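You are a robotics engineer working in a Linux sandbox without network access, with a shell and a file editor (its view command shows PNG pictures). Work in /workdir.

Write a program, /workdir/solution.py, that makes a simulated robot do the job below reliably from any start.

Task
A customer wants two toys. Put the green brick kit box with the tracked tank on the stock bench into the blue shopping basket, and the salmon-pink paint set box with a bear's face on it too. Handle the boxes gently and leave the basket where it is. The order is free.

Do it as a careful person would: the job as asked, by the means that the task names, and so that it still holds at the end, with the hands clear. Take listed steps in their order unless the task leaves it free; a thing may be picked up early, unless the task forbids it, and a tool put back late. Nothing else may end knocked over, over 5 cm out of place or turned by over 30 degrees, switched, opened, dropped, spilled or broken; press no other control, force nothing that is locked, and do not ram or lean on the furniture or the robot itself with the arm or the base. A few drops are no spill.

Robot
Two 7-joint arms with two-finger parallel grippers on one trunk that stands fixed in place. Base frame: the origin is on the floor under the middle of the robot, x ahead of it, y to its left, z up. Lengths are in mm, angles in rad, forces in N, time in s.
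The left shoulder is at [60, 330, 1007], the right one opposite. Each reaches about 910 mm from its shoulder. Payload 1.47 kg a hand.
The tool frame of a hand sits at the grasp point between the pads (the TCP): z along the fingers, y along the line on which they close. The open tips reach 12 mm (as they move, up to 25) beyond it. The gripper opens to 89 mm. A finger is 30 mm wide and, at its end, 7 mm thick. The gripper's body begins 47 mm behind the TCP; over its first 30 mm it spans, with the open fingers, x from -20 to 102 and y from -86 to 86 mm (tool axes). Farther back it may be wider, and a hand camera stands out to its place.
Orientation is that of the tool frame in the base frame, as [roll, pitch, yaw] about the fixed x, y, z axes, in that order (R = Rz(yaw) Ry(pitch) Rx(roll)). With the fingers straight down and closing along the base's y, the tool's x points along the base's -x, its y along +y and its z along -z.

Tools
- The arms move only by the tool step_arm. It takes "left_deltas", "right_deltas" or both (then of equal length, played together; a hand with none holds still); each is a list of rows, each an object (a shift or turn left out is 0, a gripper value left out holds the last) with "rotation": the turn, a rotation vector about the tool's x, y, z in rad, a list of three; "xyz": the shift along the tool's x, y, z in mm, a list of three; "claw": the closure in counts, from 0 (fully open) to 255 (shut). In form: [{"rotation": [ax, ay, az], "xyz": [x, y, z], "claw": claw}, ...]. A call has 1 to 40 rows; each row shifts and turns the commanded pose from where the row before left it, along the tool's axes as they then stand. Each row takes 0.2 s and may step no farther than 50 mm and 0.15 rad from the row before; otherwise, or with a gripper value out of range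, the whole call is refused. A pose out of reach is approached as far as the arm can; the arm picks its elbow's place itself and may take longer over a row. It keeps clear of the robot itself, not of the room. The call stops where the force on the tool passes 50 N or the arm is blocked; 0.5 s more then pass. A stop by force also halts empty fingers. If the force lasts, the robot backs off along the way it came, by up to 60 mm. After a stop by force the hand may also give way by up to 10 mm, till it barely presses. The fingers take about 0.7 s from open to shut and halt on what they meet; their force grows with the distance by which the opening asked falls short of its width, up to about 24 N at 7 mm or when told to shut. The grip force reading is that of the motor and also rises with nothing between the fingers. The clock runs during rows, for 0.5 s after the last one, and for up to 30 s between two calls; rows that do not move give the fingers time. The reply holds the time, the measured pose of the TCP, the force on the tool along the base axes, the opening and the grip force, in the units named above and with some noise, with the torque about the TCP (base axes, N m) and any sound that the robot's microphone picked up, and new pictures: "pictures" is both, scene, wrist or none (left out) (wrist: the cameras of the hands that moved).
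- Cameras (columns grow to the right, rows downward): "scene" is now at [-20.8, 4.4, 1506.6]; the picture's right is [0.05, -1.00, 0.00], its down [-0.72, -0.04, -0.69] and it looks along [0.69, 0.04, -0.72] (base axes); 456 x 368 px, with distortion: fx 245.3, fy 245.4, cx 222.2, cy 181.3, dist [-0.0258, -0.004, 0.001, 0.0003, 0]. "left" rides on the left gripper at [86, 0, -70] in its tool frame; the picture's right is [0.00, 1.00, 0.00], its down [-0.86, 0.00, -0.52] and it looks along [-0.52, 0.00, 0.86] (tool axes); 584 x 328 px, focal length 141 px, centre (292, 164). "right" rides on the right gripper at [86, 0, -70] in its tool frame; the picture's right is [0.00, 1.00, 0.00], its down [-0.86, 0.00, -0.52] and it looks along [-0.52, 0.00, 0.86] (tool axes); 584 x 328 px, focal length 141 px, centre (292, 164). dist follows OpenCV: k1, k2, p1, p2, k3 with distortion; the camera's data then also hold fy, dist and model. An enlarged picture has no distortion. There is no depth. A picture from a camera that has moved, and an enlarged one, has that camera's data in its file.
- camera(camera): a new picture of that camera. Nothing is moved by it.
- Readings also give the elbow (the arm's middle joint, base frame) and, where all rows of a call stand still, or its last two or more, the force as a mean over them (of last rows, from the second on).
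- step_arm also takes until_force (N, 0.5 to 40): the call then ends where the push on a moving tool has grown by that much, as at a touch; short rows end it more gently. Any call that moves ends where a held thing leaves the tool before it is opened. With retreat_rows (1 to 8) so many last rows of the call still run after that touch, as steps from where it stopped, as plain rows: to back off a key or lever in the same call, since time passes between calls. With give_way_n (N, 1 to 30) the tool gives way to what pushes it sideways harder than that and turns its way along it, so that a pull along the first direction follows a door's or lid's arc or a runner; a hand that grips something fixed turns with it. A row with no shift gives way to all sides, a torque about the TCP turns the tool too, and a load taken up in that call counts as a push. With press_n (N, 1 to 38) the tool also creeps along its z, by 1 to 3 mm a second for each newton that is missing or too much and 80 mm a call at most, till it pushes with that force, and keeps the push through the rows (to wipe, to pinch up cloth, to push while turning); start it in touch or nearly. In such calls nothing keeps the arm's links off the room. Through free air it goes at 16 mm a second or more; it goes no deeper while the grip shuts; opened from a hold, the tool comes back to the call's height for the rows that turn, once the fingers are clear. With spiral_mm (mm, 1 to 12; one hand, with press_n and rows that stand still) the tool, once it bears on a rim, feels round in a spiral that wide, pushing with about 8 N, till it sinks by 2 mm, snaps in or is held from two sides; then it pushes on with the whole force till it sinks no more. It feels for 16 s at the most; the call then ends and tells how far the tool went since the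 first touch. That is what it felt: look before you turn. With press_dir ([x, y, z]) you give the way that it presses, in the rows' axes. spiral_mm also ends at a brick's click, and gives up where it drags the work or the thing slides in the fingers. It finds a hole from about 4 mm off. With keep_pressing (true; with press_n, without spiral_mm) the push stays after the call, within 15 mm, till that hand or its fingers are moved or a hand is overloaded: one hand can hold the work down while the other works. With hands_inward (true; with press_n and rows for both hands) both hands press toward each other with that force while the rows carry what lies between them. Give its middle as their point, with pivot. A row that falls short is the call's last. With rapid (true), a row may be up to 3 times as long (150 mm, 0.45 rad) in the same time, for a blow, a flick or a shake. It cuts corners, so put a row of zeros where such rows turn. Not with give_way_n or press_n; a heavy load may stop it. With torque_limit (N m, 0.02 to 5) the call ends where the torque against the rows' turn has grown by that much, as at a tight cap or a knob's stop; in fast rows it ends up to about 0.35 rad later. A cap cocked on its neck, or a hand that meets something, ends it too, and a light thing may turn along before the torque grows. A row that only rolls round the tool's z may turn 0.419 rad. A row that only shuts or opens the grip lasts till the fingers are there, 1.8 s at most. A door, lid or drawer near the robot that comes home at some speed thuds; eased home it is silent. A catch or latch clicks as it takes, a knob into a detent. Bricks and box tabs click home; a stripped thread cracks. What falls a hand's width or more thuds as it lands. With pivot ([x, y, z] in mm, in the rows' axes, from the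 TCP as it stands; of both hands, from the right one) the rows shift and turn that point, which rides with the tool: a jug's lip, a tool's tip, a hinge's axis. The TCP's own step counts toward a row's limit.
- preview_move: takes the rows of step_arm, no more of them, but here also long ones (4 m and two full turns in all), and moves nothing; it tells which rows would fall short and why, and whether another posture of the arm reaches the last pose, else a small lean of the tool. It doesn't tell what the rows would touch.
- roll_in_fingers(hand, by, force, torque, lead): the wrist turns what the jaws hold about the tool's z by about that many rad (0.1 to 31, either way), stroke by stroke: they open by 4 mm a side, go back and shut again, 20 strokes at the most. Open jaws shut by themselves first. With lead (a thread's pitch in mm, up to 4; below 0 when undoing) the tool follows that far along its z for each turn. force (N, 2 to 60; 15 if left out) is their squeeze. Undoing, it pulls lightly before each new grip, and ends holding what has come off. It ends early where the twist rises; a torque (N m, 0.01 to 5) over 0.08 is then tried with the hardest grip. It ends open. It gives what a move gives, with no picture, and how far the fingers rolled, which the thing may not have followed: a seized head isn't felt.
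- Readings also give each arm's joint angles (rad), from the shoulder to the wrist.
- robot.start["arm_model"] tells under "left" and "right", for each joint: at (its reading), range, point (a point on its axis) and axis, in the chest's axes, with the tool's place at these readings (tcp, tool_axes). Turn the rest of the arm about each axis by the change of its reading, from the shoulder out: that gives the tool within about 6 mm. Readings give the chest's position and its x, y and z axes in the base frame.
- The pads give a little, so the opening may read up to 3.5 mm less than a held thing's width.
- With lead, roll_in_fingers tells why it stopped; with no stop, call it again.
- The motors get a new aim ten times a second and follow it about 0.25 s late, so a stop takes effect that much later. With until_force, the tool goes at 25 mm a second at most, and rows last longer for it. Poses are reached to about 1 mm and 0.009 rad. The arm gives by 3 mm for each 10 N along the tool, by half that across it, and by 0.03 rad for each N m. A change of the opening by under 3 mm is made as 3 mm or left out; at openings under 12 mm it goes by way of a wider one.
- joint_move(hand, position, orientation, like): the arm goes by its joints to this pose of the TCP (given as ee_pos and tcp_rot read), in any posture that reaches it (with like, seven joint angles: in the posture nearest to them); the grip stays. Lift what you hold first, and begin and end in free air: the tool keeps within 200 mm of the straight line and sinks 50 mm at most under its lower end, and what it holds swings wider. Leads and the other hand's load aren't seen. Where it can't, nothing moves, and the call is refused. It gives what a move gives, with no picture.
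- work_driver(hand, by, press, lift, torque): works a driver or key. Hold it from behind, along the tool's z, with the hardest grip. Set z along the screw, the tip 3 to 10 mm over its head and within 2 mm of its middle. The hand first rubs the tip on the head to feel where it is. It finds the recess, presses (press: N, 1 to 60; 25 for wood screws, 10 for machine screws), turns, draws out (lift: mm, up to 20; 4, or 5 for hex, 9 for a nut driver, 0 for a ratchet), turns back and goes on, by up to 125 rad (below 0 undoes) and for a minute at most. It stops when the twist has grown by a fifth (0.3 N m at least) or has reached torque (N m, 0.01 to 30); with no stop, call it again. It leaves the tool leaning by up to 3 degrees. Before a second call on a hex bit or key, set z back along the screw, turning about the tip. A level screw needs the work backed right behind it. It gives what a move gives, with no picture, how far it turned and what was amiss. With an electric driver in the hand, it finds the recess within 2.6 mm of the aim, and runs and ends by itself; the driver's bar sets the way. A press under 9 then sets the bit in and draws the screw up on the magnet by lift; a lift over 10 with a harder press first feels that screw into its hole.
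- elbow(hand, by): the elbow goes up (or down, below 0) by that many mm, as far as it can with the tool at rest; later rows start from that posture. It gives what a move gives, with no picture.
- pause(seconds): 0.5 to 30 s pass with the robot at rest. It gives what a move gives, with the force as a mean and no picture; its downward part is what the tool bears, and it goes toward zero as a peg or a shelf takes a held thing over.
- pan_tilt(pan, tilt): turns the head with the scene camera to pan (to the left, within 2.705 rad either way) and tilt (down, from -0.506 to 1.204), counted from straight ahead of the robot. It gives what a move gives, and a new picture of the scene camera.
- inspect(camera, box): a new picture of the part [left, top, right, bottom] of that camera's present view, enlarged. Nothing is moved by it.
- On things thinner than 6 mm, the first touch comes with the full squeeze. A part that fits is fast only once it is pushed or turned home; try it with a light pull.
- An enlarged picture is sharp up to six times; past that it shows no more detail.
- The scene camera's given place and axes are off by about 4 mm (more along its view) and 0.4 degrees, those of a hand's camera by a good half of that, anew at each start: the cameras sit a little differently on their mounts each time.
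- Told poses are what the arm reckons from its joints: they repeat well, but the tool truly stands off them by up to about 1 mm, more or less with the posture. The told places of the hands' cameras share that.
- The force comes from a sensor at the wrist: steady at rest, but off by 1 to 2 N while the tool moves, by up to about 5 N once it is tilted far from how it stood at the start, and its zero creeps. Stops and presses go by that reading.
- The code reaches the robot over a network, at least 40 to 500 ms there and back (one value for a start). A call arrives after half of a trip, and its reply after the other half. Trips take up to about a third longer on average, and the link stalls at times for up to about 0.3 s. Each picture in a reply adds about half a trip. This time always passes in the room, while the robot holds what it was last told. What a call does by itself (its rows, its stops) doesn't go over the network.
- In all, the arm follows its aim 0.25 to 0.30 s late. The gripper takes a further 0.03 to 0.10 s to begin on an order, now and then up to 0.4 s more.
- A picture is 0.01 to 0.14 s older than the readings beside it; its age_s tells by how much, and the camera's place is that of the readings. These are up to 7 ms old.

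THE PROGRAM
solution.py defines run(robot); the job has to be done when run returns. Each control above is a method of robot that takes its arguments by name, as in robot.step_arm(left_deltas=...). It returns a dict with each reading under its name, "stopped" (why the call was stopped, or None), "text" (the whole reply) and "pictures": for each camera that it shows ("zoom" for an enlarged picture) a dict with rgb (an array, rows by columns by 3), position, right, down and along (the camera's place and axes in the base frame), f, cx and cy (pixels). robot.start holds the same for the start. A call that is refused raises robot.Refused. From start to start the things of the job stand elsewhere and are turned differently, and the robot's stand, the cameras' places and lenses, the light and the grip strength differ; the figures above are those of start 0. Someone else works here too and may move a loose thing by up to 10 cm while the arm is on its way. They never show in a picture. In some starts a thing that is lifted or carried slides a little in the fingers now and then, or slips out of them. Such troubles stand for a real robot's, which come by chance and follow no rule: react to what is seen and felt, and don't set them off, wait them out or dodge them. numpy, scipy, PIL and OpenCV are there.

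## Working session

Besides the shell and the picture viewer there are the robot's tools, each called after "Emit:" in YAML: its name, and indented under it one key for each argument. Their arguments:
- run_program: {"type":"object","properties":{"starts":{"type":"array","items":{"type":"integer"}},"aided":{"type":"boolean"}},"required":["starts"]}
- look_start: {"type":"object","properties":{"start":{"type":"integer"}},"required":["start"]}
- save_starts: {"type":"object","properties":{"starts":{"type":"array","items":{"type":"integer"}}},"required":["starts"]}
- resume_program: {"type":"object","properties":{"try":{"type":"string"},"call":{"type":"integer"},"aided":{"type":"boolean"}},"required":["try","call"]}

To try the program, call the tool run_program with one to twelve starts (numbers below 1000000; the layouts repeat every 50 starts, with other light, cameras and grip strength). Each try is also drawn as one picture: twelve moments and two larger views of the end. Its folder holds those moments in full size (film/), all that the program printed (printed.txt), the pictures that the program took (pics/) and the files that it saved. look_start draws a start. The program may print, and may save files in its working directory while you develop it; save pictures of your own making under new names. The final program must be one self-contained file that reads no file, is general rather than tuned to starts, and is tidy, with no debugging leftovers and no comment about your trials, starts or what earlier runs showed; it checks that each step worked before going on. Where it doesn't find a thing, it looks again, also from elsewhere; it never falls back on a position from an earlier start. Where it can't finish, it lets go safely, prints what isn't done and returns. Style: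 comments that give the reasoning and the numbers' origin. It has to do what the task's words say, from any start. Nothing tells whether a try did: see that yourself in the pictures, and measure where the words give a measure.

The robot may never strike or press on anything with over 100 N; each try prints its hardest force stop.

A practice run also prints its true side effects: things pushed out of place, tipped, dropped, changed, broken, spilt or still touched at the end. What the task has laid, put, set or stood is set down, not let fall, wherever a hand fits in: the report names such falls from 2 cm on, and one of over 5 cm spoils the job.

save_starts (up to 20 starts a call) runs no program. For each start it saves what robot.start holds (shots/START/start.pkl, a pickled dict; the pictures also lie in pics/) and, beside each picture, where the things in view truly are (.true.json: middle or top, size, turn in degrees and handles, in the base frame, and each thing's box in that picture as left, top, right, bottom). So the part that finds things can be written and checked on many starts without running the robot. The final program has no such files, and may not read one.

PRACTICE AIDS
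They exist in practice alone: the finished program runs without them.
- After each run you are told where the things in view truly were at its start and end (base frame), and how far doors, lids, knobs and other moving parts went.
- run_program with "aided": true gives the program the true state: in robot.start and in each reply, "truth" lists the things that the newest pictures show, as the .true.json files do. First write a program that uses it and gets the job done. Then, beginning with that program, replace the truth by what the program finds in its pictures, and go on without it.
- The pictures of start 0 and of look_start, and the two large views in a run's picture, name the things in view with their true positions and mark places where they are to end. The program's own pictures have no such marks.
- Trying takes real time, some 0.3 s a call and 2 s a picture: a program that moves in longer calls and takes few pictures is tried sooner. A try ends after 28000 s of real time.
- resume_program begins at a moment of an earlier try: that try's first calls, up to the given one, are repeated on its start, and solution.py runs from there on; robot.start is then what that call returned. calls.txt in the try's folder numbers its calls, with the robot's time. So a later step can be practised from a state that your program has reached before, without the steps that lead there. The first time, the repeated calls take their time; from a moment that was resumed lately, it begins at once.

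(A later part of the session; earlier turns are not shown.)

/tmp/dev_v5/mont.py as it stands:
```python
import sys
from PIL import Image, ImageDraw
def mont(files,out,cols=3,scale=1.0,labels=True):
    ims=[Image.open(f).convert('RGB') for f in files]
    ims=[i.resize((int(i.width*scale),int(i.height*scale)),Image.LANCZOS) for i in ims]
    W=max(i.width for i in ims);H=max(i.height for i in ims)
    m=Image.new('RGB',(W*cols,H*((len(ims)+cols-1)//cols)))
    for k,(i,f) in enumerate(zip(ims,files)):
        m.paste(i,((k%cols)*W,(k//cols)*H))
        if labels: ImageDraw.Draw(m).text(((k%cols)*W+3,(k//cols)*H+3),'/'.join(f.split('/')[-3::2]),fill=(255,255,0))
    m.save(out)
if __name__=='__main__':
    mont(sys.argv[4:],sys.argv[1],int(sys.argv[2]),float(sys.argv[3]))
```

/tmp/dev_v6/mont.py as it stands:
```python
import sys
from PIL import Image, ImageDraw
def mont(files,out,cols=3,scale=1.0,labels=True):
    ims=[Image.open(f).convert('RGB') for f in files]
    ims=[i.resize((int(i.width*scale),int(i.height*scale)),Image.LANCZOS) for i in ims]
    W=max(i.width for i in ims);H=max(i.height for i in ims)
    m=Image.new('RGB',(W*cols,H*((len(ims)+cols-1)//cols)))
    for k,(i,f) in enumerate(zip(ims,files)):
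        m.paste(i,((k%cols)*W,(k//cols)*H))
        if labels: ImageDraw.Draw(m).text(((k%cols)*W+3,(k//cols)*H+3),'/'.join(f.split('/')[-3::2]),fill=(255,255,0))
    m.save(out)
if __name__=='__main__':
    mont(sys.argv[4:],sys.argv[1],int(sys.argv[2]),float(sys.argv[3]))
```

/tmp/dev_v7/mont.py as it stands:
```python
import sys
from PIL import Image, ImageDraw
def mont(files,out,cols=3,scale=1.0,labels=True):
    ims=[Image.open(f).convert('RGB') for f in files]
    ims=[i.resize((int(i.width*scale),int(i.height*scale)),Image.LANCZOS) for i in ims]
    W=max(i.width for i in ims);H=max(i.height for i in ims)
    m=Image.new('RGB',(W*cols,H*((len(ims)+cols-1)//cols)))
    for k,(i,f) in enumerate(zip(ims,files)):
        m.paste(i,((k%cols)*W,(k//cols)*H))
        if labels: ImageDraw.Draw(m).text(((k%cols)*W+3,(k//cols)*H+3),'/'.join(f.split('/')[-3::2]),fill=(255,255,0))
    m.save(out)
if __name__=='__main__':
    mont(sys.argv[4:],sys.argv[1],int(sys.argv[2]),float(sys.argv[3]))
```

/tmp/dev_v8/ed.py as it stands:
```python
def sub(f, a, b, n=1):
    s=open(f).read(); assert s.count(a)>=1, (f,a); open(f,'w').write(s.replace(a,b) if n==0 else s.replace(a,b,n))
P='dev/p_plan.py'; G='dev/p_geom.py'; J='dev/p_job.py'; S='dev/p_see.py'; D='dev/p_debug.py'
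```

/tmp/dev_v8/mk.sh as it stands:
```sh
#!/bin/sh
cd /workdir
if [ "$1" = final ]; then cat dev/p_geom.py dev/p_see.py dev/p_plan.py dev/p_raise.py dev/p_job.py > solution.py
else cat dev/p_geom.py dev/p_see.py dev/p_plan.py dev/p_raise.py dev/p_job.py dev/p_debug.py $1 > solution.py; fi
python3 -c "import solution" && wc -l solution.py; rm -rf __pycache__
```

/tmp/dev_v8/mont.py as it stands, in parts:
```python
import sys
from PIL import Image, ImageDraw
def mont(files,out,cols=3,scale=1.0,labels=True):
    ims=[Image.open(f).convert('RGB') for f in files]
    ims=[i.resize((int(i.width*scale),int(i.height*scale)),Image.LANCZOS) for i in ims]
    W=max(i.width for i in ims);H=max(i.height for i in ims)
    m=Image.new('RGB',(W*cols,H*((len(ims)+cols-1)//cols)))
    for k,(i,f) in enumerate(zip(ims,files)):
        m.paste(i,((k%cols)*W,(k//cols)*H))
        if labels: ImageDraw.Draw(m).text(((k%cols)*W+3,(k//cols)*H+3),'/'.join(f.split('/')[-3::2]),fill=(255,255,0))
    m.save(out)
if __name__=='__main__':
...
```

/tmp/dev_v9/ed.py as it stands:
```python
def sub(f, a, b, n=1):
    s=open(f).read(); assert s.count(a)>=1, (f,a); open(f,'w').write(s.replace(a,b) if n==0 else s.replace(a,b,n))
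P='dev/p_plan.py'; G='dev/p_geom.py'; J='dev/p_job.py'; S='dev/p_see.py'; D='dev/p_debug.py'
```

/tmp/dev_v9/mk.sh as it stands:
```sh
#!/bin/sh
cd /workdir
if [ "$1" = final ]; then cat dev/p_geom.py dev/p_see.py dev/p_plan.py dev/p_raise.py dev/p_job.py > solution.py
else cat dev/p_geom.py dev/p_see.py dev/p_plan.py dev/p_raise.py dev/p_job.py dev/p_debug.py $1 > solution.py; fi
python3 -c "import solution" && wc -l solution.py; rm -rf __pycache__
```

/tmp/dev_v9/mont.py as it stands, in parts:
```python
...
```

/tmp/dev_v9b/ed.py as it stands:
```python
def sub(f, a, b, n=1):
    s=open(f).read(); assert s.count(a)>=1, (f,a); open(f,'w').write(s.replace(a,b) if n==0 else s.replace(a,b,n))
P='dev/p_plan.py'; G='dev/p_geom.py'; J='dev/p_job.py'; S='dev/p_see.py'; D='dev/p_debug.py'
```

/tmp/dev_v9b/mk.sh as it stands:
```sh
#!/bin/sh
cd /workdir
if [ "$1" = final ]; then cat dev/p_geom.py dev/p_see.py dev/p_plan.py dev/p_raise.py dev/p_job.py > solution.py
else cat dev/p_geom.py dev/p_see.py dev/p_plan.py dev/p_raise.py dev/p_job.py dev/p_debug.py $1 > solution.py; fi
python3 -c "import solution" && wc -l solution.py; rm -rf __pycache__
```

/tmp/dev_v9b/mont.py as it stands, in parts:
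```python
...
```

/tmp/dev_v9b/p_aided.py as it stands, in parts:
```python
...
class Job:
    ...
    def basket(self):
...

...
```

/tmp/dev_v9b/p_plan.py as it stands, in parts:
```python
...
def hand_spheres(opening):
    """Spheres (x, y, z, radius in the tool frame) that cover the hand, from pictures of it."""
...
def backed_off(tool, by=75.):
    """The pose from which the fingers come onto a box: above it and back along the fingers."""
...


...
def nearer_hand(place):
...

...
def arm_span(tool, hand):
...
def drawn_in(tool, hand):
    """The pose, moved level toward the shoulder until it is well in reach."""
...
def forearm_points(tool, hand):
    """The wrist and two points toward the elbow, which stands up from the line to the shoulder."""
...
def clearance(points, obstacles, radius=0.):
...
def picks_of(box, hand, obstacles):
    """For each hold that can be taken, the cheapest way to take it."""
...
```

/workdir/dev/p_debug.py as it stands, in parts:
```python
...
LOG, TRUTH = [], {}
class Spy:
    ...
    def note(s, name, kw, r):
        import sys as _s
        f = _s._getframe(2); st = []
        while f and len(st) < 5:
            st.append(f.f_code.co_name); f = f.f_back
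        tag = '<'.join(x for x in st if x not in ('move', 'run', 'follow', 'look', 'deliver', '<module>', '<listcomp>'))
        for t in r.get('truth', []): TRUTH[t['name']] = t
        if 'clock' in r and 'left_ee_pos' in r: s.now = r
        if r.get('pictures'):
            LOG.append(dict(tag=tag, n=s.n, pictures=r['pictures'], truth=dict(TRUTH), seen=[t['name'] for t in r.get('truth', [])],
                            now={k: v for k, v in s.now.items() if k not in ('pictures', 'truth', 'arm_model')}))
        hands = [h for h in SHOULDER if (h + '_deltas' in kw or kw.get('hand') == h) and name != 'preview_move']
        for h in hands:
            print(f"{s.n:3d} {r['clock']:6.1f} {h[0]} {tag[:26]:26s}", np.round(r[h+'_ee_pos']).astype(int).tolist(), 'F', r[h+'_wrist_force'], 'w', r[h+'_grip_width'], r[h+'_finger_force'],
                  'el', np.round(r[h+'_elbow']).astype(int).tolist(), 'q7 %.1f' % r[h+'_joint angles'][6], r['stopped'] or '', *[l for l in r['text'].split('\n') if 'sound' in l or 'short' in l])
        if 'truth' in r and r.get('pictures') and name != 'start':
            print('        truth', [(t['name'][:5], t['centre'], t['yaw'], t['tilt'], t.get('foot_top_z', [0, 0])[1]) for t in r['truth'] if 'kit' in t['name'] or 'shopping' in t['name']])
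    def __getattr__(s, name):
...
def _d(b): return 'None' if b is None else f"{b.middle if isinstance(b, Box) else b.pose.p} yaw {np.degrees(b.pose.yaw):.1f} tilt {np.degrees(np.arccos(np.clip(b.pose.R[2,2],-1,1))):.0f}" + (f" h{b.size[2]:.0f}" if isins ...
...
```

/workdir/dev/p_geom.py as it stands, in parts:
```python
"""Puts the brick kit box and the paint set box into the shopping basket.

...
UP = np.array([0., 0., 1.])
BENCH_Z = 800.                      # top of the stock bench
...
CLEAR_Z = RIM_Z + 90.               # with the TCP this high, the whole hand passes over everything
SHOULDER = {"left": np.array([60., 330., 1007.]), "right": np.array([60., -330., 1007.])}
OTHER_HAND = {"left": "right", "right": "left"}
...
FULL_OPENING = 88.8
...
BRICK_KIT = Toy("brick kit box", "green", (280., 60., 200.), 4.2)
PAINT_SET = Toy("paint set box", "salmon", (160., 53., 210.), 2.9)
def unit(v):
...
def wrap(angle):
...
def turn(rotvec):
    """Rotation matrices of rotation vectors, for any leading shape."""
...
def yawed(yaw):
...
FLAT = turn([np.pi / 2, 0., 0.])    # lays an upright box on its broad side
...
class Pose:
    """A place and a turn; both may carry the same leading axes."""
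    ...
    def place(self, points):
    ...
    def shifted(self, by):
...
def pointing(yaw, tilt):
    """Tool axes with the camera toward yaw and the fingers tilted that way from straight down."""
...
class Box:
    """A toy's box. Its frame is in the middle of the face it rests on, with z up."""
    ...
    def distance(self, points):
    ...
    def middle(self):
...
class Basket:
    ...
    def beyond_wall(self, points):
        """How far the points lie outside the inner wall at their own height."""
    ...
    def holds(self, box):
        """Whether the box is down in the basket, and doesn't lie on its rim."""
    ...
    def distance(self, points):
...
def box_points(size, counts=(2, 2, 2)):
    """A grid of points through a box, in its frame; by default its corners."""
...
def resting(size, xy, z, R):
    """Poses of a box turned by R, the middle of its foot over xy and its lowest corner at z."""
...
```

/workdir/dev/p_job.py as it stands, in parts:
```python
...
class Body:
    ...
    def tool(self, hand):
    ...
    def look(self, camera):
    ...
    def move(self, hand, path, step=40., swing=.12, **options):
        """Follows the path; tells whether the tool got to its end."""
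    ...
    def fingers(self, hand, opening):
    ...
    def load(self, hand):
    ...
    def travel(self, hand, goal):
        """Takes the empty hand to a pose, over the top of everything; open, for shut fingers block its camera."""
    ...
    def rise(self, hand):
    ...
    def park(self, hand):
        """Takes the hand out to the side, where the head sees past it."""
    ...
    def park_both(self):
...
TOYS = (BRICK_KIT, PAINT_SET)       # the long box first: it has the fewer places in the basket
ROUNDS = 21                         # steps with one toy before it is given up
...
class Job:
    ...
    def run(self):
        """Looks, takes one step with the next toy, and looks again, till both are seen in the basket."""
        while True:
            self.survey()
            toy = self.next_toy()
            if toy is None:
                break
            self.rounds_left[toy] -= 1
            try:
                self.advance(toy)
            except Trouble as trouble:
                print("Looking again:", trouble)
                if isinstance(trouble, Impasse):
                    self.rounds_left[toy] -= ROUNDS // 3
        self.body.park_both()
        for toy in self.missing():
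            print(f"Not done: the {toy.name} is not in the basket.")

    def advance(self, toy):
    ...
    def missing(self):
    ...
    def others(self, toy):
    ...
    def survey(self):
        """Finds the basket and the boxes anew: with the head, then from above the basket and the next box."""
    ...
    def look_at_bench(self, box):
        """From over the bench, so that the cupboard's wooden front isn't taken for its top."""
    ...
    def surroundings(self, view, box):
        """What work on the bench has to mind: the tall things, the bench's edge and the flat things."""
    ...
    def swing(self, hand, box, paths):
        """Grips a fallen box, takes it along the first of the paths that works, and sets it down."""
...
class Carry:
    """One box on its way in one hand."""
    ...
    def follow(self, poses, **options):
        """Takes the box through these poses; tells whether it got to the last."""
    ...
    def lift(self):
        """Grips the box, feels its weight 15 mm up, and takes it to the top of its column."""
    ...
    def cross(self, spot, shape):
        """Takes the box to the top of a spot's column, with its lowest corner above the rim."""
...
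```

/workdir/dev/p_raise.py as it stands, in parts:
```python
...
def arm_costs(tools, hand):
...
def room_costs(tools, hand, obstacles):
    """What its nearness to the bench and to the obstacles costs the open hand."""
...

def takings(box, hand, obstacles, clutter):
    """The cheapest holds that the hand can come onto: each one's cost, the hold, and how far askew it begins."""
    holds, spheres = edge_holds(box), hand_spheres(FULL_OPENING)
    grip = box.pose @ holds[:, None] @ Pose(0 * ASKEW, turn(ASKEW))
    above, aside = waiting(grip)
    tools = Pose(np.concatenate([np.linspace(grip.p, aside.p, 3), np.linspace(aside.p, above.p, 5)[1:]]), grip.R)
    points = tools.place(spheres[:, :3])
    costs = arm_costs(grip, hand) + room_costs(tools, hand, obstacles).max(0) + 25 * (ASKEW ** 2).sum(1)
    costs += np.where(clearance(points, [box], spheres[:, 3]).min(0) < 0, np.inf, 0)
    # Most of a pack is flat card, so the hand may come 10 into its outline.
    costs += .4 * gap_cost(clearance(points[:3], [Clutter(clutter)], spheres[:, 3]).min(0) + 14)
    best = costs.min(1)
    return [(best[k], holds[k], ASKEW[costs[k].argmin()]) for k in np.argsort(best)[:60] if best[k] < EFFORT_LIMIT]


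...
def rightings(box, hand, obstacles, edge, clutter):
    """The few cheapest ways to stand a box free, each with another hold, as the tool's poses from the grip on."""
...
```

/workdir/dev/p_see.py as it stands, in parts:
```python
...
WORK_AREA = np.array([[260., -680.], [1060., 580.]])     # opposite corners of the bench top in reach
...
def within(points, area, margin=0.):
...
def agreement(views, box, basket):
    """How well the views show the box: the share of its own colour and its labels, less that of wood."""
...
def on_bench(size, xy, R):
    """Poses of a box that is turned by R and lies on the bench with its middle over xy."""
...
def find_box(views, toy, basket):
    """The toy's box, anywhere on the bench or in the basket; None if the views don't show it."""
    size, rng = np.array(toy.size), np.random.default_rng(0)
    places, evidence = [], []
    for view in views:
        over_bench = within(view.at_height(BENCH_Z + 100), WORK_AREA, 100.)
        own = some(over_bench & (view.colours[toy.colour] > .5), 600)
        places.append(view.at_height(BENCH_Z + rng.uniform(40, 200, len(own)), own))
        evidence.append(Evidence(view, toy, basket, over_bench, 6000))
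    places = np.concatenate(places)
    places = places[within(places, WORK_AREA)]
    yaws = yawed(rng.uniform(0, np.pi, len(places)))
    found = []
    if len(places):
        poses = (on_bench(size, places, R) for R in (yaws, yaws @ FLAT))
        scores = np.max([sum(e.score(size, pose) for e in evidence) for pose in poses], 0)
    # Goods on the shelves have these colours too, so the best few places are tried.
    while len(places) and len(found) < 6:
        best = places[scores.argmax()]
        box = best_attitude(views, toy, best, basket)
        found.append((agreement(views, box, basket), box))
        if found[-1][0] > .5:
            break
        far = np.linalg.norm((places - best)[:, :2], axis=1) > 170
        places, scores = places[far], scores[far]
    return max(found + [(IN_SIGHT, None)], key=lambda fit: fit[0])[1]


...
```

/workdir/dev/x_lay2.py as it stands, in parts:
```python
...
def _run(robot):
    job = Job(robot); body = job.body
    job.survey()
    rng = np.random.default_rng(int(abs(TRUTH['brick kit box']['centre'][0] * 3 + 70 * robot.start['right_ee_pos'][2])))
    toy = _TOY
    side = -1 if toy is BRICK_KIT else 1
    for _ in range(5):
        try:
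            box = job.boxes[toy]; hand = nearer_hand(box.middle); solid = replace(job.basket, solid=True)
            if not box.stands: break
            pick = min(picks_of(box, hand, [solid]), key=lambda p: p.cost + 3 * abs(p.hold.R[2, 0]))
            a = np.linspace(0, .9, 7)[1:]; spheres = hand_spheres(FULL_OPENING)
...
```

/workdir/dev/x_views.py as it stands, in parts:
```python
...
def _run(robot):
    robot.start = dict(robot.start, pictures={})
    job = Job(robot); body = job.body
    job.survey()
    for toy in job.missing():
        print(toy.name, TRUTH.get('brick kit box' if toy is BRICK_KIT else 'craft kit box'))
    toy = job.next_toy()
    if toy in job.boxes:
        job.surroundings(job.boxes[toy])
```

```bash
cd /workdir && cat > dev/x_lean.py <<'E'

# practice only: tip a box onto the packs or against the basket, let the job stand it up, and repeat
_SEED = 1
def _truth(toy): 
    t = TRUTH['brick kit box' if toy is BRICK_KIT else 'craft kit box']; return t['centre'], t['yaw'], t['tilt']
def _find(job, toy):
    job.rounds_left = {t: ROUNDS * (t is toy) for t in TOYS}
    job.survey()
    return job.boxes.get(toy)
def _stage(job, toy, rng, mode):
    body, box = job.body, job.boxes[toy]; hand = nearer_hand(box.middle); side = np.sign(box.middle[1])
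    solid = replace(job.basket, solid=True)
    pick = min(picks_of(box, hand, [job.basket]), key=lambda p: p.cost + 3 * abs(p.hold.R[2, 0]))
    spheres = hand_spheres(FULL_OPENING); H = box.size[2]
    for _ in range(60000):
        R = yawed(rng.uniform(-1.5, 1.5) if mode == 'wall' else rng.uniform(-.9, .9)); foot = np.array([rng.uniform(400, 850), side * rng.uniform(100, 450), BENCH_Z]); way = rng.choice([-1, 1])
        a = rng.uniform(.36, .5); hover = rng.uniform(6, 80) if mode == 'wall' else 6
        Rs = R @ turn(np.outer(np.linspace(0, a, 4), [way, 0, 0]))
        poses = resting(box.size, foot[None], BENCH_Z + hover, Rs)
        flat = Box(toy, box.size, on_bench(box.size, foot + R @ [0, -way * (26 + H / 2), 0], R @ FLAT))
        gap = solid.beyond_wall(flat.pose.place(box_points(box.size, (7, 2, 7)))).min()
        if mode == 'wall':
            if not -110 < gap < -15: continue
        elif not (gap > 20 and -500 < flat.middle[1] < -380 and flat.middle[1] < foot[1] and 470 < flat.middle[0] < 760 and foot[1] > -400): continue
        tools = poses @ pick.hold
        if (arm_span(tools, hand).max() < 600 and arm_span(tools, hand).min() > 280 and foot[0] > 420
            and clearance(tools.place(spheres[:, :3]), [solid], spheres[:, 3]).min() > 6 and clearance(forearm_points(tools, hand), [solid], 55.).min() > 10
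            and solid.distance(poses.place(box_points(box.size, (5, 2, 4)))).min() > 5 and job.basket.distance(Pose(foot, R).place(box_points(box.size, (5, 2, 4)))).min() > 10
            and poses[0].place(box_points(box.size))[:, 1].min() > -430 and poses[0].place(box_points(box.size))[:, 0].min() > 350
            and arm_span(Pose(foot + 265 * UP, R) @ pick.hold, hand) < 615): break
    else: return False
    grip = pick.pose @ pick.hold
    body.park(OTHER_HAND[hand]); body.travel(hand, drawn_in(backed_off(grip, 110.), hand)); body.move(hand, [drawn_in(backed_off(grip, 65.), hand)]); body.move(hand, [grip], until_force=4)
    c = Carry(body, pick, replace(box, pose=pick.pose), job.basket)
    c.lift(); c.cross(Pose(foot, R), 0)
    c.follow(poses, step=25., swing=.08)
    body.fingers(hand, FULL_OPENING)
    t = body.tool(hand); up = Rs[-1][:, 2]
    body.move(hand, [t.shifted(40 * up), drawn_in(t.shifted(40 * up + 120 * UP), hand)])
    return True
def _run(robot):
    job = Job(robot); body = job.body
    job.survey()
    rng = np.random.default_rng(_SEED + int(abs(TRUTH['brick kit box']['centre'][0] * 3 + 70 * robot.start['right_ee_pos'][2])))
    k0 = TRUTH['shopping basket']['centre']
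    for toy, mode in _PLAN:
        try:
            if toy is PAINT_SET and BRICK_KIT in job.missing():
                _find(job, BRICK_KIT); job.advance(BRICK_KIT)
            box = _find(job, toy)
            if mode == 'side':
                fake = replace(box, toy=toy._replace(size=toy.size[::-1])); hand = nearer_hand(box.middle)
                paths = rightings(fake, hand, *job.surroundings(job.look_at_bench(box), box))
                if paths: job.swing(hand, box, paths)
                _find(job, toy); mode = 'wall'
            if not _stage(job, toy, rng, mode):
                print('OUT no staging', mode); continue
        except Exception as t:
            print('OUT staging failed', repr(t)); break
        box = _find(job, toy)
        print('STAGED', mode, toy.colour, _truth(toy), 'seen', _d(box)); steps = []; bad = 0
        while box and not (box.stands and box.size[2] == toy.size[2] and not job.basket.holds(box) and any(picks_of(box, h, [job.basket]) for h in SHOULDER)) and not job.basket.holds(box) and bad < 3 and len(steps) < 7:
            steps.append('flat' if box.lies else 'stands' if box.stands else 'leans%.0f' % np.degrees(np.arccos(box.pose.R[2, 2])))
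            try: job.advance(toy)
            except Trouble as t:
                print('Looking again', t); steps[-1] += ':' + str(t)[-26:]; bad += isinstance(t, Impasse)
            box = _find(job, toy)
        ok = bool(box and box.stands and box.size[2] == toy.size[2] or box and job.basket.holds(box))
        print('OUT', 'ok ' if ok else 'BAD', mode, toy.colour, steps, _truth(toy), 'basket moved', np.round(np.subtract(TRUTH['shopping basket']['centre'], k0))[:2])
        if not ok or job.basket.holds(box): break
    body.park_both()
_PLAN = [(BRICK_KIT, 'packs'), (BRICK_KIT, 'packs'), (BRICK_KIT, 'wall'), (PAINT_SET, 'wall'), (PAINT_SET, 'side')]
E
python3 - <<'E'
exec(open('dev/ed.py').read())
sub(S,'''        found.append((agreement(views, box, basket), box))
''','''        found.append((agreement(views, box, basket) * within(box.middle, WORK_AREA), box))
''')
E
cat > dev/out.sh <<'E'
#!/bin/bash
for d in $(ls -dv runs/$1*); do echo "== $d"; grep -E "^(OUT|STAGED|Traceback)|Error" $d/printed.txt | sed -E 's/\.0\b//g; s/ +/ /g' | cut -c1-230; done
E
chmod +x dev/out.sh; dev/mk.sh dev/x_lean.py
```

```text
1637 solution.py
```

Emit:
run_program:
  starts: [1022,1024,1028,1041]
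  aided: true

```text
start 1022: the program ran to its end; ended at 286 s after 75 calls; force stops 0; side effects: brick kit box was let fall 3 cm into its place; picture: runs/070_start1022/film.png
truly, at the start (base frame, mm): brick kit box middle [681.0, -223.0, 900.0], turned -7.0 degrees; shopping basket middle [650.0, 0.0, 908.0], turned 0.0 degrees; craft kit box middle [848.0, 262.0, 905.0], turned 68.0 degrees; left basket handle middle [484.0, 0.0, 1021.0], turned to -0.0 degrees (shut 0.0, open 97.0)
truly, at the end (base frame, mm): brick kit box middle [496.0, -300.0, 900.0], turned 31.0 degrees; shopping basket middle [650.0, 0.0, 908.0], turned 0.0 degrees; craft kit box middle [848.0, 262.0, 905.0], turned 68.0 degrees
truly, parts that move: left basket handle turns from 0 (shut) to 97 (open) degrees: -0 at the start, -0 to -0 on the way, -0 at the end; right basket handle turns from 0 (shut) to 97 (open) degrees: -0 at the start, -0 to -0 on the way, -0 at the end

start 1024: the program ran to its end; ended at 373 s after 94 calls; force stops 0; side effects: none; picture: runs/070_start1024/film.png
truly, at the start (base frame, mm): brick kit box middle [467.0, -378.0, 900.0], turned 158.0 degrees; shopping basket middle [836.0, -31.0, 908.0], turned -174.0 degrees; craft kit box middle [567.0, 251.0, 905.0], turned -31.0 degrees; right basket handle middle [671.0, -47.0, 1021.0], turned to -0.0 degrees (shut 0.0, open 97.0)
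truly, at the end (base frame, mm): brick kit box middle [432.0, -512.0, 857.0], turned 179.0 degrees; shopping basket middle [836.0, -31.0, 908.0], turned -174.0 degrees; craft kit box middle [567.0, 251.0, 905.0], turned -31.0 degrees
truly, parts that move: right basket handle turns from 0 (shut) to 97 (open) degrees: -0 at the start, -0 to -0 on the way, -0 at the end; left basket handle turns from 0 (shut) to 97 (open) degrees: -0 at the start, -0 to -0 on the way, -0 at the end

start 1028: the program ran to its end; ended at 796 s after 200 calls; force stops 0; side effects: none; picture: runs/070_start1028/film.png
truly, at the start (base frame, mm): brick kit box middle [647.0, -307.0, 900.0], turned 178.0 degrees; shopping basket middle [671.0, 49.0, 908.0], turned 144.0 degrees; craft kit box middle [596.0, 442.0, 905.0], turned 5.0 degrees; right basket handle middle [537.0, 147.0, 1021.0], turned to -0.0 degrees (shut 0.0, open 97.0)
truly, at the end (base frame, mm): brick kit box middle [483.0, -530.0, 857.0], turned 176.0 degrees; shopping basket middle [671.0, 49.0, 908.0], turned 144.0 degrees; craft kit box middle [596.0, 442.0, 905.0], turned 5.0 degrees
truly, parts that move: right basket handle turns from 0 (shut) to 97 (open) degrees: -0 at the start, -0 to -0 on the way, -0 at the end; left basket handle turns from 0 (shut) to 97 (open) degrees: -0 at the start, -0 to -0 on the way, -0 at the end; left bench cupboard door turns from 0 (shut) to 108 (open) degrees: 0 at the start, 0 to 0 on the way, 0 at the end

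start 1041: the program ran to its end; ended at 639 s after 155 calls; force stops 0; side effects: hand pink was pushed out of place; picture: runs/070_start1041/film.png
truly, at the start (base frame, mm): brick kit box middle [538.0, -329.0, 900.0], turned 151.0 degrees; shopping basket middle [658.0, 29.0, 908.0], turned 173.0 degrees; craft kit box middle [528.0, 328.0, 905.0], turned 124.0 degrees; right basket handle middle [493.0, 48.0, 1021.0], turned to -0.0 degrees (shut 0.0, open 97.0)
truly, at the end (base frame, mm): brick kit box middle [415.0, -322.0, 831.0], turned 153.0 degrees; shopping basket middle [658.0, 29.0, 908.0], turned 173.0 degrees; craft kit box middle [528.0, 328.0, 905.0], turned 124.0 degrees
truly, parts that move: right basket handle turns from 0 (shut) to 97 (open) degrees: -0 at the start, -0 to -0 on the way, -0 at the end; left basket handle turns from 0 (shut) to 97 (open) degrees: -0 at the start, -0 to -0 on the way, -0 at the end; left bench cupboard door turns from 0 (shut) to 108 (open) degrees: 0 at the start, 0 to 0 on the way, 0 at the end
```

```bash
cd /workdir && dev/out.sh 070
```

```text
== runs/070_start1022
STAGED packs green ([540, -392, 859], 34, 76) seen [ 533.6 -384.2 874.6] yaw 32.3 tilt 61 h200
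OUT ok packs green ['leans61'] ([498, -303, 900], 31, 0) basket moved [0. 0.]
OUT staging failed Trouble('the brick kit box slipped out')
== runs/070_start1024
STAGED packs green ([480, -508, 857], 177, 90) seen [ 492.5 -523. 830. ] yaw -1.1 tilt 90 h200
OUT BAD packs green ['flat', "leans82:fingers don't get round it", "leans81:fingers don't get round it", "leans81:fingers don't get round it"] ([432, -512, 857], 179, 90) basket moved [0. 0.]
== runs/070_start1028
STAGED packs green ([474, -415, 847], 166, 80) seen [ 470.7 -411.8 854.3] yaw -14.4 tilt 75 h200
OUT ok packs green ["leans75:fingers don't get round it", 'leans77'] ([497, -317, 900], 166, 0) basket moved [0. 0.]
STAGED packs green ([489, -523, 862], 180, 90) seen [ 486.4 -522.7 865.8] yaw -88.4 tilt 75 h280
OUT BAD packs green ["leans75: fallen box didn't come up", "leans76: fallen box didn't come up", "leans76:fingers don't get round it", "leans78:fingers don't get round it", "leans75:fingers don't get round it"] ([483, -530, 857], 
== runs/070_start1041
STAGED packs green ([490, -419, 846], 175, 80) seen [ 484.9 -424.9 830. ] yaw -3.5 tilt 90 h200
OUT BAD packs green ['flat', "flat: fallen box didn't come up", "flat: fallen box didn't come up", "flat: fallen box didn't come up", 'flat', "flat: fallen box didn't come up", "flat: fallen box didn't come up"] ([415, -322, 831],
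```

```bash
cd /workdir && cat > dev/lg2.sh <<'E'
#!/bin/bash
# log from the n-th staging on
awk -v n=$2 '/^STAGED/{c++} c==n' $(ls -d runs/$1*)/printed.txt | grep -v "handles\|agree\|look_from_above\|park<\|^SURVEY" | sed -E "s/ el \[[^]]*\]//; s/\('shopp'[^)]*\),? ?//; s/\('craft'[^)]*1010.0\),? ?//;s/; the commanded pose is now the measured one//; s/\.0\b//g; s/ +/ /g; s/<advance[<a-z_]*//" | uniq | cut -c1-150 | head -${3:-26}
E
dev/lg2.sh 070_start1022 1 34; echo; dev/lg2.sh 070_start1028 1 22
```

```text
STAGED packs green ([540, -392, 859], 34, 76) seen [ 533.6 -384.2 874.6] yaw 32.3 tilt 61 h200
 truth [('brick', [540, -392, 859], 34, 76, 918), ]
PLAN rightings [ 533.6 -384.2 874.6] yaw 32.3 tilt 61 h200 right 8
 36 145.6 r travel<beside<set_right<ad [520, -478, 1121] F [0.3, 0, -0.4] w 88.7 0.1 q7 -0.7 
 38 154.2 r beside<set_right [586, -498, 944] F [0.3, 0, -0.2] w 88.7 0.1 q7 -0.8 
 truth [('brick', [540, -392, 859], 34, 76, 918), ]
 40 157.1 r rise<set_right [515, -475, 1119] F [0.6, 0.2, -0.7] w 88.7 0.1 q7 -0.8 
PLAN rightings [ 535.6 -391.5 857.8] yaw 30.7 tilt 73 h200 right 8
PLAN swing [ 522. -488. 881.] [ 434. -340. 995.] [ 8. 30.] yaw [22. 31.]
 41 161.4 r travel<beside<swing<_swing [521, -549, 1120] F [0.1, 0.1, -0.3] w 88.7 0 q7 -0.7 
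 43 171.2 r beside<swing<_swing<set_ri [521, -549, 905] F [0.4, 0.1, -0.2] w 88.7 0.2 q7 -1.1 
 44 174.5 r swing<_swing<set_right<adv [522, -489, 881] F [0, -1, 0.2] w 88.7 0.1 q7 -1.1 
 45 176.5 r fingers<swing<_swing<set_r [522, -488, 881] F [-1.3, 1.1, 2] w 66 26.2 q7 -1.1 
 46 187.6 r swing<_swing<set_right<adv [436, -338, 990] F [0.8, 0.1, -4.6] w 59.7 26.6 q7 -1 
 47 189.3 r swing<_swing<set_right<adv [435, -339, 980] F [0.1, -0.1, -2.2] w 59.2 26.4 q7 -1 stopped in row 1 (right hand): the force on the tool cha
 48 191.1 r fingers<swing<_swing<set_r [435, -339, 980] F [0.5, 0.1, -0.1] w 88.7 0.1 q7 -1 
 truth [('brick', [498, -303, 900], 31, 0, 1000), ]
OUT ok packs green ['leans61'] ([498, -303, 900], 31, 0) basket moved [0. 0.]
 truth [('brick', [498, -303, 900], 31, 0, 1000), ]
 64 267.1 r travel<_stage<_run [496, -300, 1079] F [0.8, 0.2, 0] w 88.7 0.1 q7 -0.5 
 65 268.4 r _stage<_run [496, -300, 1034] F [0.5, 0.1, 0] w 88.7 0.1 q7 -0.5 
 66 271.8 r _stage<_run [496, -300, 968] F [0.8, 0.2, 0] w 88.7 0.2 q7 -0.5 
 67 273.7 r fingers<lift<_stage<_run [496, -301, 969] F [-0.3, -2.2, 3.2] w 59.2 27.9 q7 -0.5 
 truth [('brick', [497, -301, 900], 31, 1, 1001), ]
 grip slid [0. 0. 0.] turn 0 low 800 [ 496. -300.8 900.3] yaw 30.5 tilt 0 h200
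 69 275.8 r lift<_stage<_run [495, -300, 984] F [0.7, 0.4, -4.3] w 59.2 28 q7 -0.5 
 70 277.3 r lift<_stage<_run [495, -301, 1067] F [0.5, -0.4, 0.1] w 0 20.6 q7 -0.5 stopped in row 5 (right hand): the held thing left the tool
OUT staging failed Trouble('the brick kit box slipped out')

 

STAGED packs green ([474, -415, 847], 166, 80) seen [ 470.7 -411.8 854.3] yaw -14.4 tilt 75 h200
 truth [('brick', [474, -415, 847], 166, 80, 895), ]
PLAN rightings [ 470.7 -411.8 854.3] yaw -14.4 tilt 75 h200 right 8
 36 143.1 r travel<beside<set_right<ad [377, -530, 1120] F [-0.1, 0.5, -0.5] w 88.9 0.1 q7 -0.8 
 38 153.1 r beside<set_right [377, -530, 899] F [-0.1, 0.4, -0.7] w 88.9 0 q7 -1.2 
 truth [('brick', [474, -415, 847], 166, 80, 895), ]
 40 156.1 r rise<set_right [378, -530, 1120] F [-0.3, 0.3, -1.2] w 88.9 0 q7 -0.8 
PLAN rightings [ 470.8 -412.4 847.4] yaw -13.4 tilt 80 h200 right 0
Looking again the brick kit box leans where the fingers don't get round it
 truth [('brick', [474, -415, 847], 166, 80, 895), ]
PLAN rightings [ 471.7 -414.2 851.5] yaw -14.8 tilt 77 h200 right 8
 50 200.8 r travel<beside<set_right<ad [377, -534, 1120] F [0.2, 0.2, -0.8] w 88.9 0 q7 -0.8 
 52 211.1 r beside<set_right [378, -532, 891] F [-0.1, 0.4, -0.9] w 88.9 0.1 q7 -1.3 
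 truth [('brick', [474, -415, 847], 166, 80, 895), ]
 54 214.1 r rise<set_right [376, -532, 1121] F [0.3, 0.5, -0.9] w 88.9 0 q7 -0.8 
PLAN rightings [ 474.4 -415.4 848. ] yaw -13.7 tilt 79 h200 right 8
PLAN swing [ 397. -477. 863.] [ 438. -305. 995.] [-0. 0.] yaw [-14. -14.]
 55 217.5 r travel<beside<swing<_swing [384, -531, 1120] F [-0.2, 0.3, -0.8] w 88.9 0.1 q7 -0.7 
 57 227.5 r beside<swing<_swing<set_ri [383, -531, 897] F [0, 0.3, -0.7] w 88.9 0 q7 -1.2 
 58 231 r swing<_swing<set_right<adv [396, -478, 863] F [-0.1, 0.4, -0.9] w 88.9 0.1 q7 -1.2 
 59 232.9 r fingers<swing<_swing<set_r [396, -478, 863] F [0.2, 0, 1.6] w 71.3 27.2 q7 -1.2 
 60 245 r swing<_swing<set_right<adv [439, -304, 993] F [-1.3, -0.1, -1.6] w 60.1 25.9 q7 0.3 
```

```bash
cd /workdir && dev/lg2.sh 070_start1028 2 30; echo; dev/lg2.sh 070_start1041 1 40
```

```text
STAGED packs green ([489, -523, 862], 180, 90) seen [ 486.4 -522.7 865.8] yaw -88.4 tilt 75 h280
 truth [('brick', [489, -523, 862], 180, 90, 906), ]
PLAN rightings [ 486.4 -522.7 865.8] yaw -88.4 tilt 75 h280 right 8
100 393.3 r travel<beside<set_right<ad [502, -644, 1120] F [0.1, 0, -1.1] w 88.9 0.1 q7 -0.7 
102 403.3 r beside<set_right [528, -662, 901] F [0, 0.3, -1.4] w 88.9 0 q7 -1 
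 truth [('brick', [489, -523, 862], 180, 90, 906), ]
104 407.4 r rise<set_right [509, -650, 1119] F [0.2, 0.3, -1] w 88.9 0 q7 -0.6 
PLAN rightings [ 487.9 -526.9 855.6] yaw -89.7 tilt 79 h280 right 8
PLAN swing [ 547. -609. 867.] [ 528. -367. 997.] [24. 15.] yaw [38. 33.]
105 411.5 r travel<beside<swing<_swing [508, -655, 1120] F [0.2, 0.5, -1.3] w 88.9 0 q7 -0.8 
107 422 r beside<swing<_swing<set_ri [526, -667, 885] F [0, 0.6, -1.4] w 88.9 0 q7 -1.2 
108 425.5 r swing<_swing<set_right<adv [547, -608, 867] F [0, 0.6, -1.5] w 88.9 0 q7 -1.3 
109 427.5 r fingers<swing<_swing<set_r [547, -610, 871] F [-1.9, -0.6, 6] w 79.6 27.1 q7 -1.3 
110 435.3 r swing<_swing<set_right<adv [462, -593, 1000] F [-0.5, 0.5, -1.8] w 70 24.2 q7 -1.9 stopped in row 16 (right hand): the force on the tool c
111 442.6 r swing<_swing<set_right<adv [545, -610, 892] F [1.2, -0.1, 1.1] w 70.8 27.9 q7 -1.3 stopped in row 14 (right hand): the force on the tool c
112 445.9 r fingers<swing<_swing<set_r [544, -610, 893] F [0.3, 0.6, -1.4] w 88.9 0.1 q7 -1.3 
113 447.8 r swing<_swing<set_right<adv [520, -668, 907] F [0.6, 0.2, -1.7] w 88.9 0.1 q7 -1.2 
114 449.8 r rise<swing<_swing<set_righ [510, -664, 1119] F [0.3, 0.1, -1.7] w 88.9 0 q7 -0.8 
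Looking again the fallen box didn't come up
 truth [('brick', [490, -518, 862], 179, 90, 907), ]
PLAN rightings [ 489.6 -518.9 863.3] yaw -90.7 tilt 76 h280 right 8
124 494.6 r travel<beside<set_right<ad [466, -610, 1119] F [0.3, 0.2, -1.5] w 88.9 0.2 q7 -0.8 
128 502.8 r travel<beside<set_right<ad [513, -652, 1119] F [0.1, 0.3, -1.6] w 88.9 0 q7 -0.6 
130 512.9 r beside<set_right [525, -660, 897] F [0.5, 0.4, -1.1] w 88.9 0.1 q7 -1 
 truth [('brick', [490, -518, 862], 179, 90, 907), ]
132 516 r rise<set_right [513, -650, 1120] F [0.5, 0.3, -1.4] w 88.9 0 q7 -0.6 
PLAN rightings [ 493.9 -515.2 854.3] yaw -92.6 tilt 80 h280 right 8
PLAN swing [ 549. -600. 865.] [ 530. -320. 997.] [10. 0.] yaw [23. 30.]
133 519.7 r travel<beside<swing<_swing [472, -613, 1121] F [0.3, 0.6, -1.3] w 88.9 0.1 q7 -0.7 
137 528 r travel<beside<swing<_swing [544, -635, 1121] F [0.4, -0.2, -1.8] w 88.9 0.1 q7 -0.5 

STAGED packs green ([490, -419, 846], 175, 80) seen [ 484.9 -424.9 830. ] yaw -3.5 tilt 90 h200
 truth [('brick', [490, -419, 846], 175, 80, 892), ]
PLAN push [ 484.9 -424.9 830. ] yaw -3.5 tilt 0 h60 edge 351 now inf push 45 None
PLAN push [ 484.9 -424.9 830. ] yaw -3.5 tilt 0 h60 edge 351 now inf push 5.9 (array([ 662.1, -435.8, 855.7]), array([ 592.3, -431.5, 855.7]), array([
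 36 138.6 r travel<push<stand_up<advan [662, -436, 1056] F [0.1, -0.7, -0.1] w 88.7 0 q7 -0.1 
 37 139.8 r fingers<push<stand_up<adva [662, -436, 1056] F [0, -0.6, 0.5] w 59.9 0 q7 -0.1 
 38 148.3 r push<stand_up [662, -436, 856] F [-0.4, -0.3, 0.2] w 59.9 0.1 q7 -0 
 39 151.7 r push<stand_up [592, -432, 856] F [1.1, -0.4, 0.4] w 59.9 0.1 q7 -0.1 
 40 160.3 r push<stand_up [592, -432, 1056] F [0.2, -0.4, 0.2] w 59.9 0.1 q7 -0.2 
 truth [('brick', [431, -415, 846], 174, 80, 892), ]
PLAN push [ 424.3 -423.3 830. ] yaw -3.3 tilt 0 h60 edge 351 now inf push 45 None
PLAN push [ 424.3 -423.3 830. ] yaw -3.3 tilt 0 h60 edge 351 now 0 push 5.1 (array([ 599. , -433.4, 850. ]), array([ 569.1, -431.7, 850. ]), array([-3
PLAN swing [ 298. -496. 830.] [ 373. -416. 998.] [0. 6.] yaw [-10. -3.]
 53 209.8 r travel<beside<swing<_swing [287, -560, 1120] F [-0.2, -1.4, 0] w 88.7 0.1 q7 -1.2 
 55 221.7 r beside<swing<_swing<stand_ [287, -560, 837] F [0.2, -1.4, 0.3] w 88.7 0 q7 -1.6 
 56 224.9 r swing<_swing<stand_up<adva [298, -496, 830] F [0.4, -1.5, 0.1] w 88.7 0.2 q7 -1.6 
 57 226.2 r fingers<swing<_swing<stand [298, -496, 830] F [0.3, -1.2, 0.2] w 0 20 q7 -1.6 
 58 227.6 r fingers<swing<_swing<stand [298, -496, 830] F [0.5, -1.7, 0.2] w 88.7 0 q7 -1.6 
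 59 229.2 r swing<_swing<stand_up<adva [288, -560, 839] F [0.4, -1.8, -0.1] w 88.7 0 q7 -1.6 
 60 231.3 r rise<swing<_swing<stand_up [287, -559, 1119] F [0.5, -1.3, -0.1] w 88.7 0 q7 -1.1 
Looking again the fallen box didn't come up
 truth [('brick', [447, -403, 845], 163, 81, 891), ]
PLAN push [ 438.7 -407.8 830. ] yaw -14.6 tilt 0 h60 edge 352 now inf push 45 None
PLAN push [ 438.7 -407.8 830. ] yaw -14.6 tilt 0 h60 edge 352 now 0 push 5.1 (array([ 608.1, -451.8, 850. ]), array([ 579.1, -444.2, 850. ]), array([-
PLAN swing [ 301. -454. 830.] [ 391. -377. 998.] [ 0. -5.] yaw [-10. -15.]
 70 279.2 r travel<beside<swing<_swing [289, -517, 1120] F [0.2, -1.2, 0.3] w 88.7 0 q7 -1.1 
 72 291.1 r beside<swing<_swing<stand_ [290, -518, 837] F [0.4, -1.7, 0.2] w 88.7 0 q7 -1.6 
 73 294.2 r swing<_swing<stand_up<adva [300, -454, 830] F [0.6, -2.5, 0.4] w 88.7 0 q7 -1.7 
 74 295.6 r fingers<swing<_swing<stand [301, -455, 830] F [0.5, -1.3, -0.2] w 0 22.6 q7 -1.6 
 75 297 r fingers<swing<_swing<stand [301, -455, 830] F [0.3, -1.1, 0] w 88.7 0 q7 -1.6 
 76 298.5 r swing<_swing<stand_up<adva [290, -519, 837] F [0.9, -1.4, 0] w 88.7 0.1 q7 -1.6 
 77 300.7 r rise<swing<_swing<stand_up [289, -518, 1121] F [0.6, -1.4, -0.3] w 88.7 0 q7 -1.1 
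Looking again the fallen box didn't come up
 truth [('brick', [465, -391, 845], 153, 81, 889), ]
PLAN push [ 458.7 -394.5 830. ] yaw -24.3 tilt 0 h60 edge 351 now inf push 45 None
PLAN push [ 458.7 -394.5 830. ] yaw -24.3 tilt 0 h60 edge 351 now 1.7 push 5.7 (array([ 454.2, -244.3, 850. ]), array([ 424. , -281.8, 850. ]), array(
PLAN swing [ 315. -417. 830.] [ 418. -344. 998.] [ 0. -15.] yaw [-10. -24.]
 87 349.4 r travel<beside<swing<_swing [305, -481, 1120] F [0.9, -1.4, 0.3] w 88.7 0 q7 -0.9 
 89 361.3 r beside<swing<_swing<stand_ [303, -480, 837] F [1, -1.8, 0.7] w 88.7 0.1 q7 -1.6 
 90 364.5 r swing<_swing<stand_up<adva [314, -417, 831] F [0.9, -3.7, 1.7] w 88.7 0.4 q7 -1.6 
```

```bash
cd /workdir && python3 - <<'E'
import json,glob,collections
seen=collections.defaultdict(list)
for f in glob.glob('shots/*/pics/*.true.json')[:150]:
    d=json.load(open(f)); d=d if isinstance(d,list) else d.get('things',d)
    for t in d: seen[t['name']].append(t)
for n,l in seen.items(): print(n,len(l),{k:v for k,v in l[0].items() if k in('centre','size','top','middle')})
E
ls runs/070_start1028/pics | grep png | sed -n 1,40p | tr '\n' ' '; python3 dev/mont.py /tmp/m1.png 2 1.0 runs/070_start1028/film/{03,06}*.png runs/070_start1024/film/{06,09}*.png
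```

```text
brick kit box 60 {'centre': [482.0, -221.0, 900.0], 'size': [280.0, 60.0, 200.0]}
shopping basket 60 {'centre': [739.0, 139.0, 908.0], 'size': [506.0, 310.0, 216.0]}
craft kit box 60 {'centre': [473.0, 292.0, 905.0], 'size': [160.0, 53.0, 210.0]}
left basket handle 33 {'centre': [484.0, -50.0, 1021.0]}
right basket handle 24 {'centre': [735.0, -21.0, 1021.0]}
sticky hand toy 6 {'centre': [505.0, -470.0, 814.0], 'size': [100.0, 27.0, 150.0]}
000_left.png 000_right.png 000_scene.png 004_scene.png 007_right.png 010_right.png 013_scene.png 016_right.png 019_right.png 026_right.png 030_right.png 032_right.png 040_scene.png 042_right.png 046_right.png 049_right.png 054_right.png 059_scene.png 061_right.png 064_right.png 067_right.png 072_right.png 088_scene.png 090_right.png 093_right.png 095_scene.png 097_right.png 100_right.png 106_right.png 109_right.png 111_right.png 118_scene.png 120_right.png 123_right.png 125_right.png 130_right.png 146_scene.png 148_right.png 150_right.png 153_right.png 
```

View /tmp/m1.png

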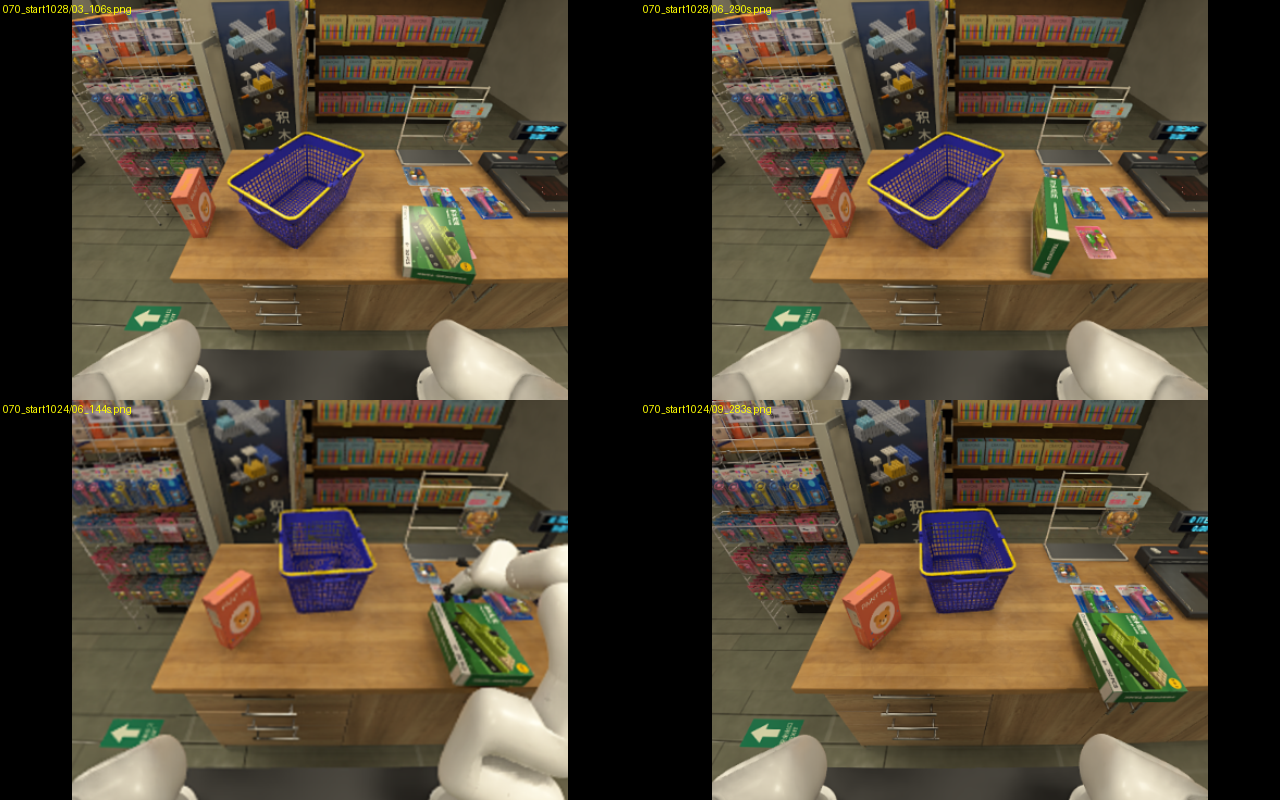

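```bash
cd /workdir && python3 - <<'E'
exec(open('dev/ed.py').read())
R='dev/p_raise.py'
sub(R,'''def takings(''','''def side_viewpoints(box, hand, obstacles):
    """Poses from which the hand's camera sees a fallen box from low down, and their costs."""
    tools = Pose(np.append(box.middle[:2], BENCH_Z + 90), pointing(np.radians(np.arange(0, 360, 15)), 1.15))
    ahead = unit(tools.R[..., 2] * [1, 1, 0])
    tools = tools.shifted(ahead * (((box.corners - box.middle) @ ahead.T).min(0)[:, None] - 110))
    costs = room_costs(tools.shifted(np.arange(0, 250, 60)[:, None, None] * UP), hand, obstacles).max(0)
    return tools, costs + arm_costs(tools, hand)


def takings(''')
E
cat > dev/x_low.py <<'E'

# practice only: topple a box where it stands and record low views of it
def _run(robot):
    job = Job(robot); body = job.body
    job.survey()
    rng = np.random.default_rng(int(abs(TRUTH['brick kit box']['centre'][0] * 3 + 70 * robot.start['right_ee_pos'][2])))
    for toy in TOYS:
        job.rounds_left = {t: ROUNDS * (t is toy) for t in TOYS}
        try:
            box = job.boxes[toy]; hand = nearer_hand(box.middle); side = np.sign(box.middle[1]); solid = replace(job.basket, solid=True)
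            pick = min(picks_of(box, hand, [job.basket]), key=lambda p: p.cost)
            spheres = hand_spheres(FULL_OPENING)
            for _ in range(5000):
                foot = np.array([np.clip(box.middle[0] + rng.uniform(-120, 20), 440, 760), box.middle[1] + rng.uniform(-40, 40), BENCH_Z])
                R = yawed(np.clip(wrap(pick.pose.yaw), -.7, .7) + rng.uniform(-.3, .3)); way = 1 if toy is BRICK_KIT else rng.choice([-1, 1])
                Rs = R @ turn(np.outer(np.linspace(0, .42, 4), [way, 0, 0]))
                poses = resting(box.size, foot[None], BENCH_Z + 6, Rs); tools = poses @ pick.hold
                if (arm_span(tools, hand).max() < 615 and arm_span(tools, hand).min() > 260 and clearance(tools.place(spheres[:, :3]), [solid], spheres[:, 3]).min() > 6
                    and job.basket.distance(Pose(foot, R).place(box_points(box.size, (5, 2, 4)))).min() > 10 and (toy is BRICK_KIT or abs((foot + R @ [0, -way * 130, 0])[1]) < 440)
                    and arm_span(Pose(foot + 265 * UP, R) @ pick.hold, hand) < 630): break
            else: print('OUT no staging'); continue
            grip = pick.pose @ pick.hold
            body.park(OTHER_HAND[hand]); body.travel(hand, drawn_in(backed_off(grip, 110.), hand)); body.move(hand, [drawn_in(backed_off(grip, 65.), hand)]); body.move(hand, [grip], until_force=4)
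            c = Carry(body, pick, replace(box, pose=pick.pose), job.basket)
            c.lift(); c.cross(Pose(foot, R), 0)
            c.follow(poses, step=25., swing=.08)
            body.fingers(hand, FULL_OPENING)
            t = body.tool(hand); up = Rs[-1][:, 2]
            body.move(hand, [t.shifted(40 * up), drawn_in(t.shifted(40 * up + 120 * UP), hand)])
        except Trouble as t:
            print('OUT staging', t); body.fingers(hand, FULL_OPENING)
        job.survey(); box = job.boxes.get(toy)
        if not box or box.stands: continue
        T = TRUTH['brick kit box' if toy is BRICK_KIT else 'craft kit box']
        print('STAGED', toy.colour, T['centre'], T['yaw'], T['tilt'], T['foot_top_z'], 'seen', _d(box))
        job.look_at_bench(box); LOG[-1].update(kind='top', toy=toy.colour, box=(box.size, box.pose.p, box.pose.R), basket=(job.basket.pose.p, job.basket.pose.yaw))
        tools, costs = side_viewpoints(box, hand, [solid] + job.others(toy))
        for _ in range(3):
            k = costs.argmin()
            if costs[k] > 8: break
            ok = body.travel(hand, drawn_in(tools[k].shifted((CLEAR_Z - tools.p[k, 2]) * UP), hand)) and body.move(hand, [tools[k]], until_force=4)
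            body.look(hand); LOG[-1].update(kind='low', toy=toy.colour, yaw=k * 15)
            print('OUT low', k * 15, '%.1f' % costs[k], ok, tools.p[k].round()); body.rise(hand)
            costs[(k + np.arange(-2, 3)) % 24] = np.inf
    body.park_both()
E
dev/mk.sh dev/x_low.py
```

```text
1619 solution.py
```

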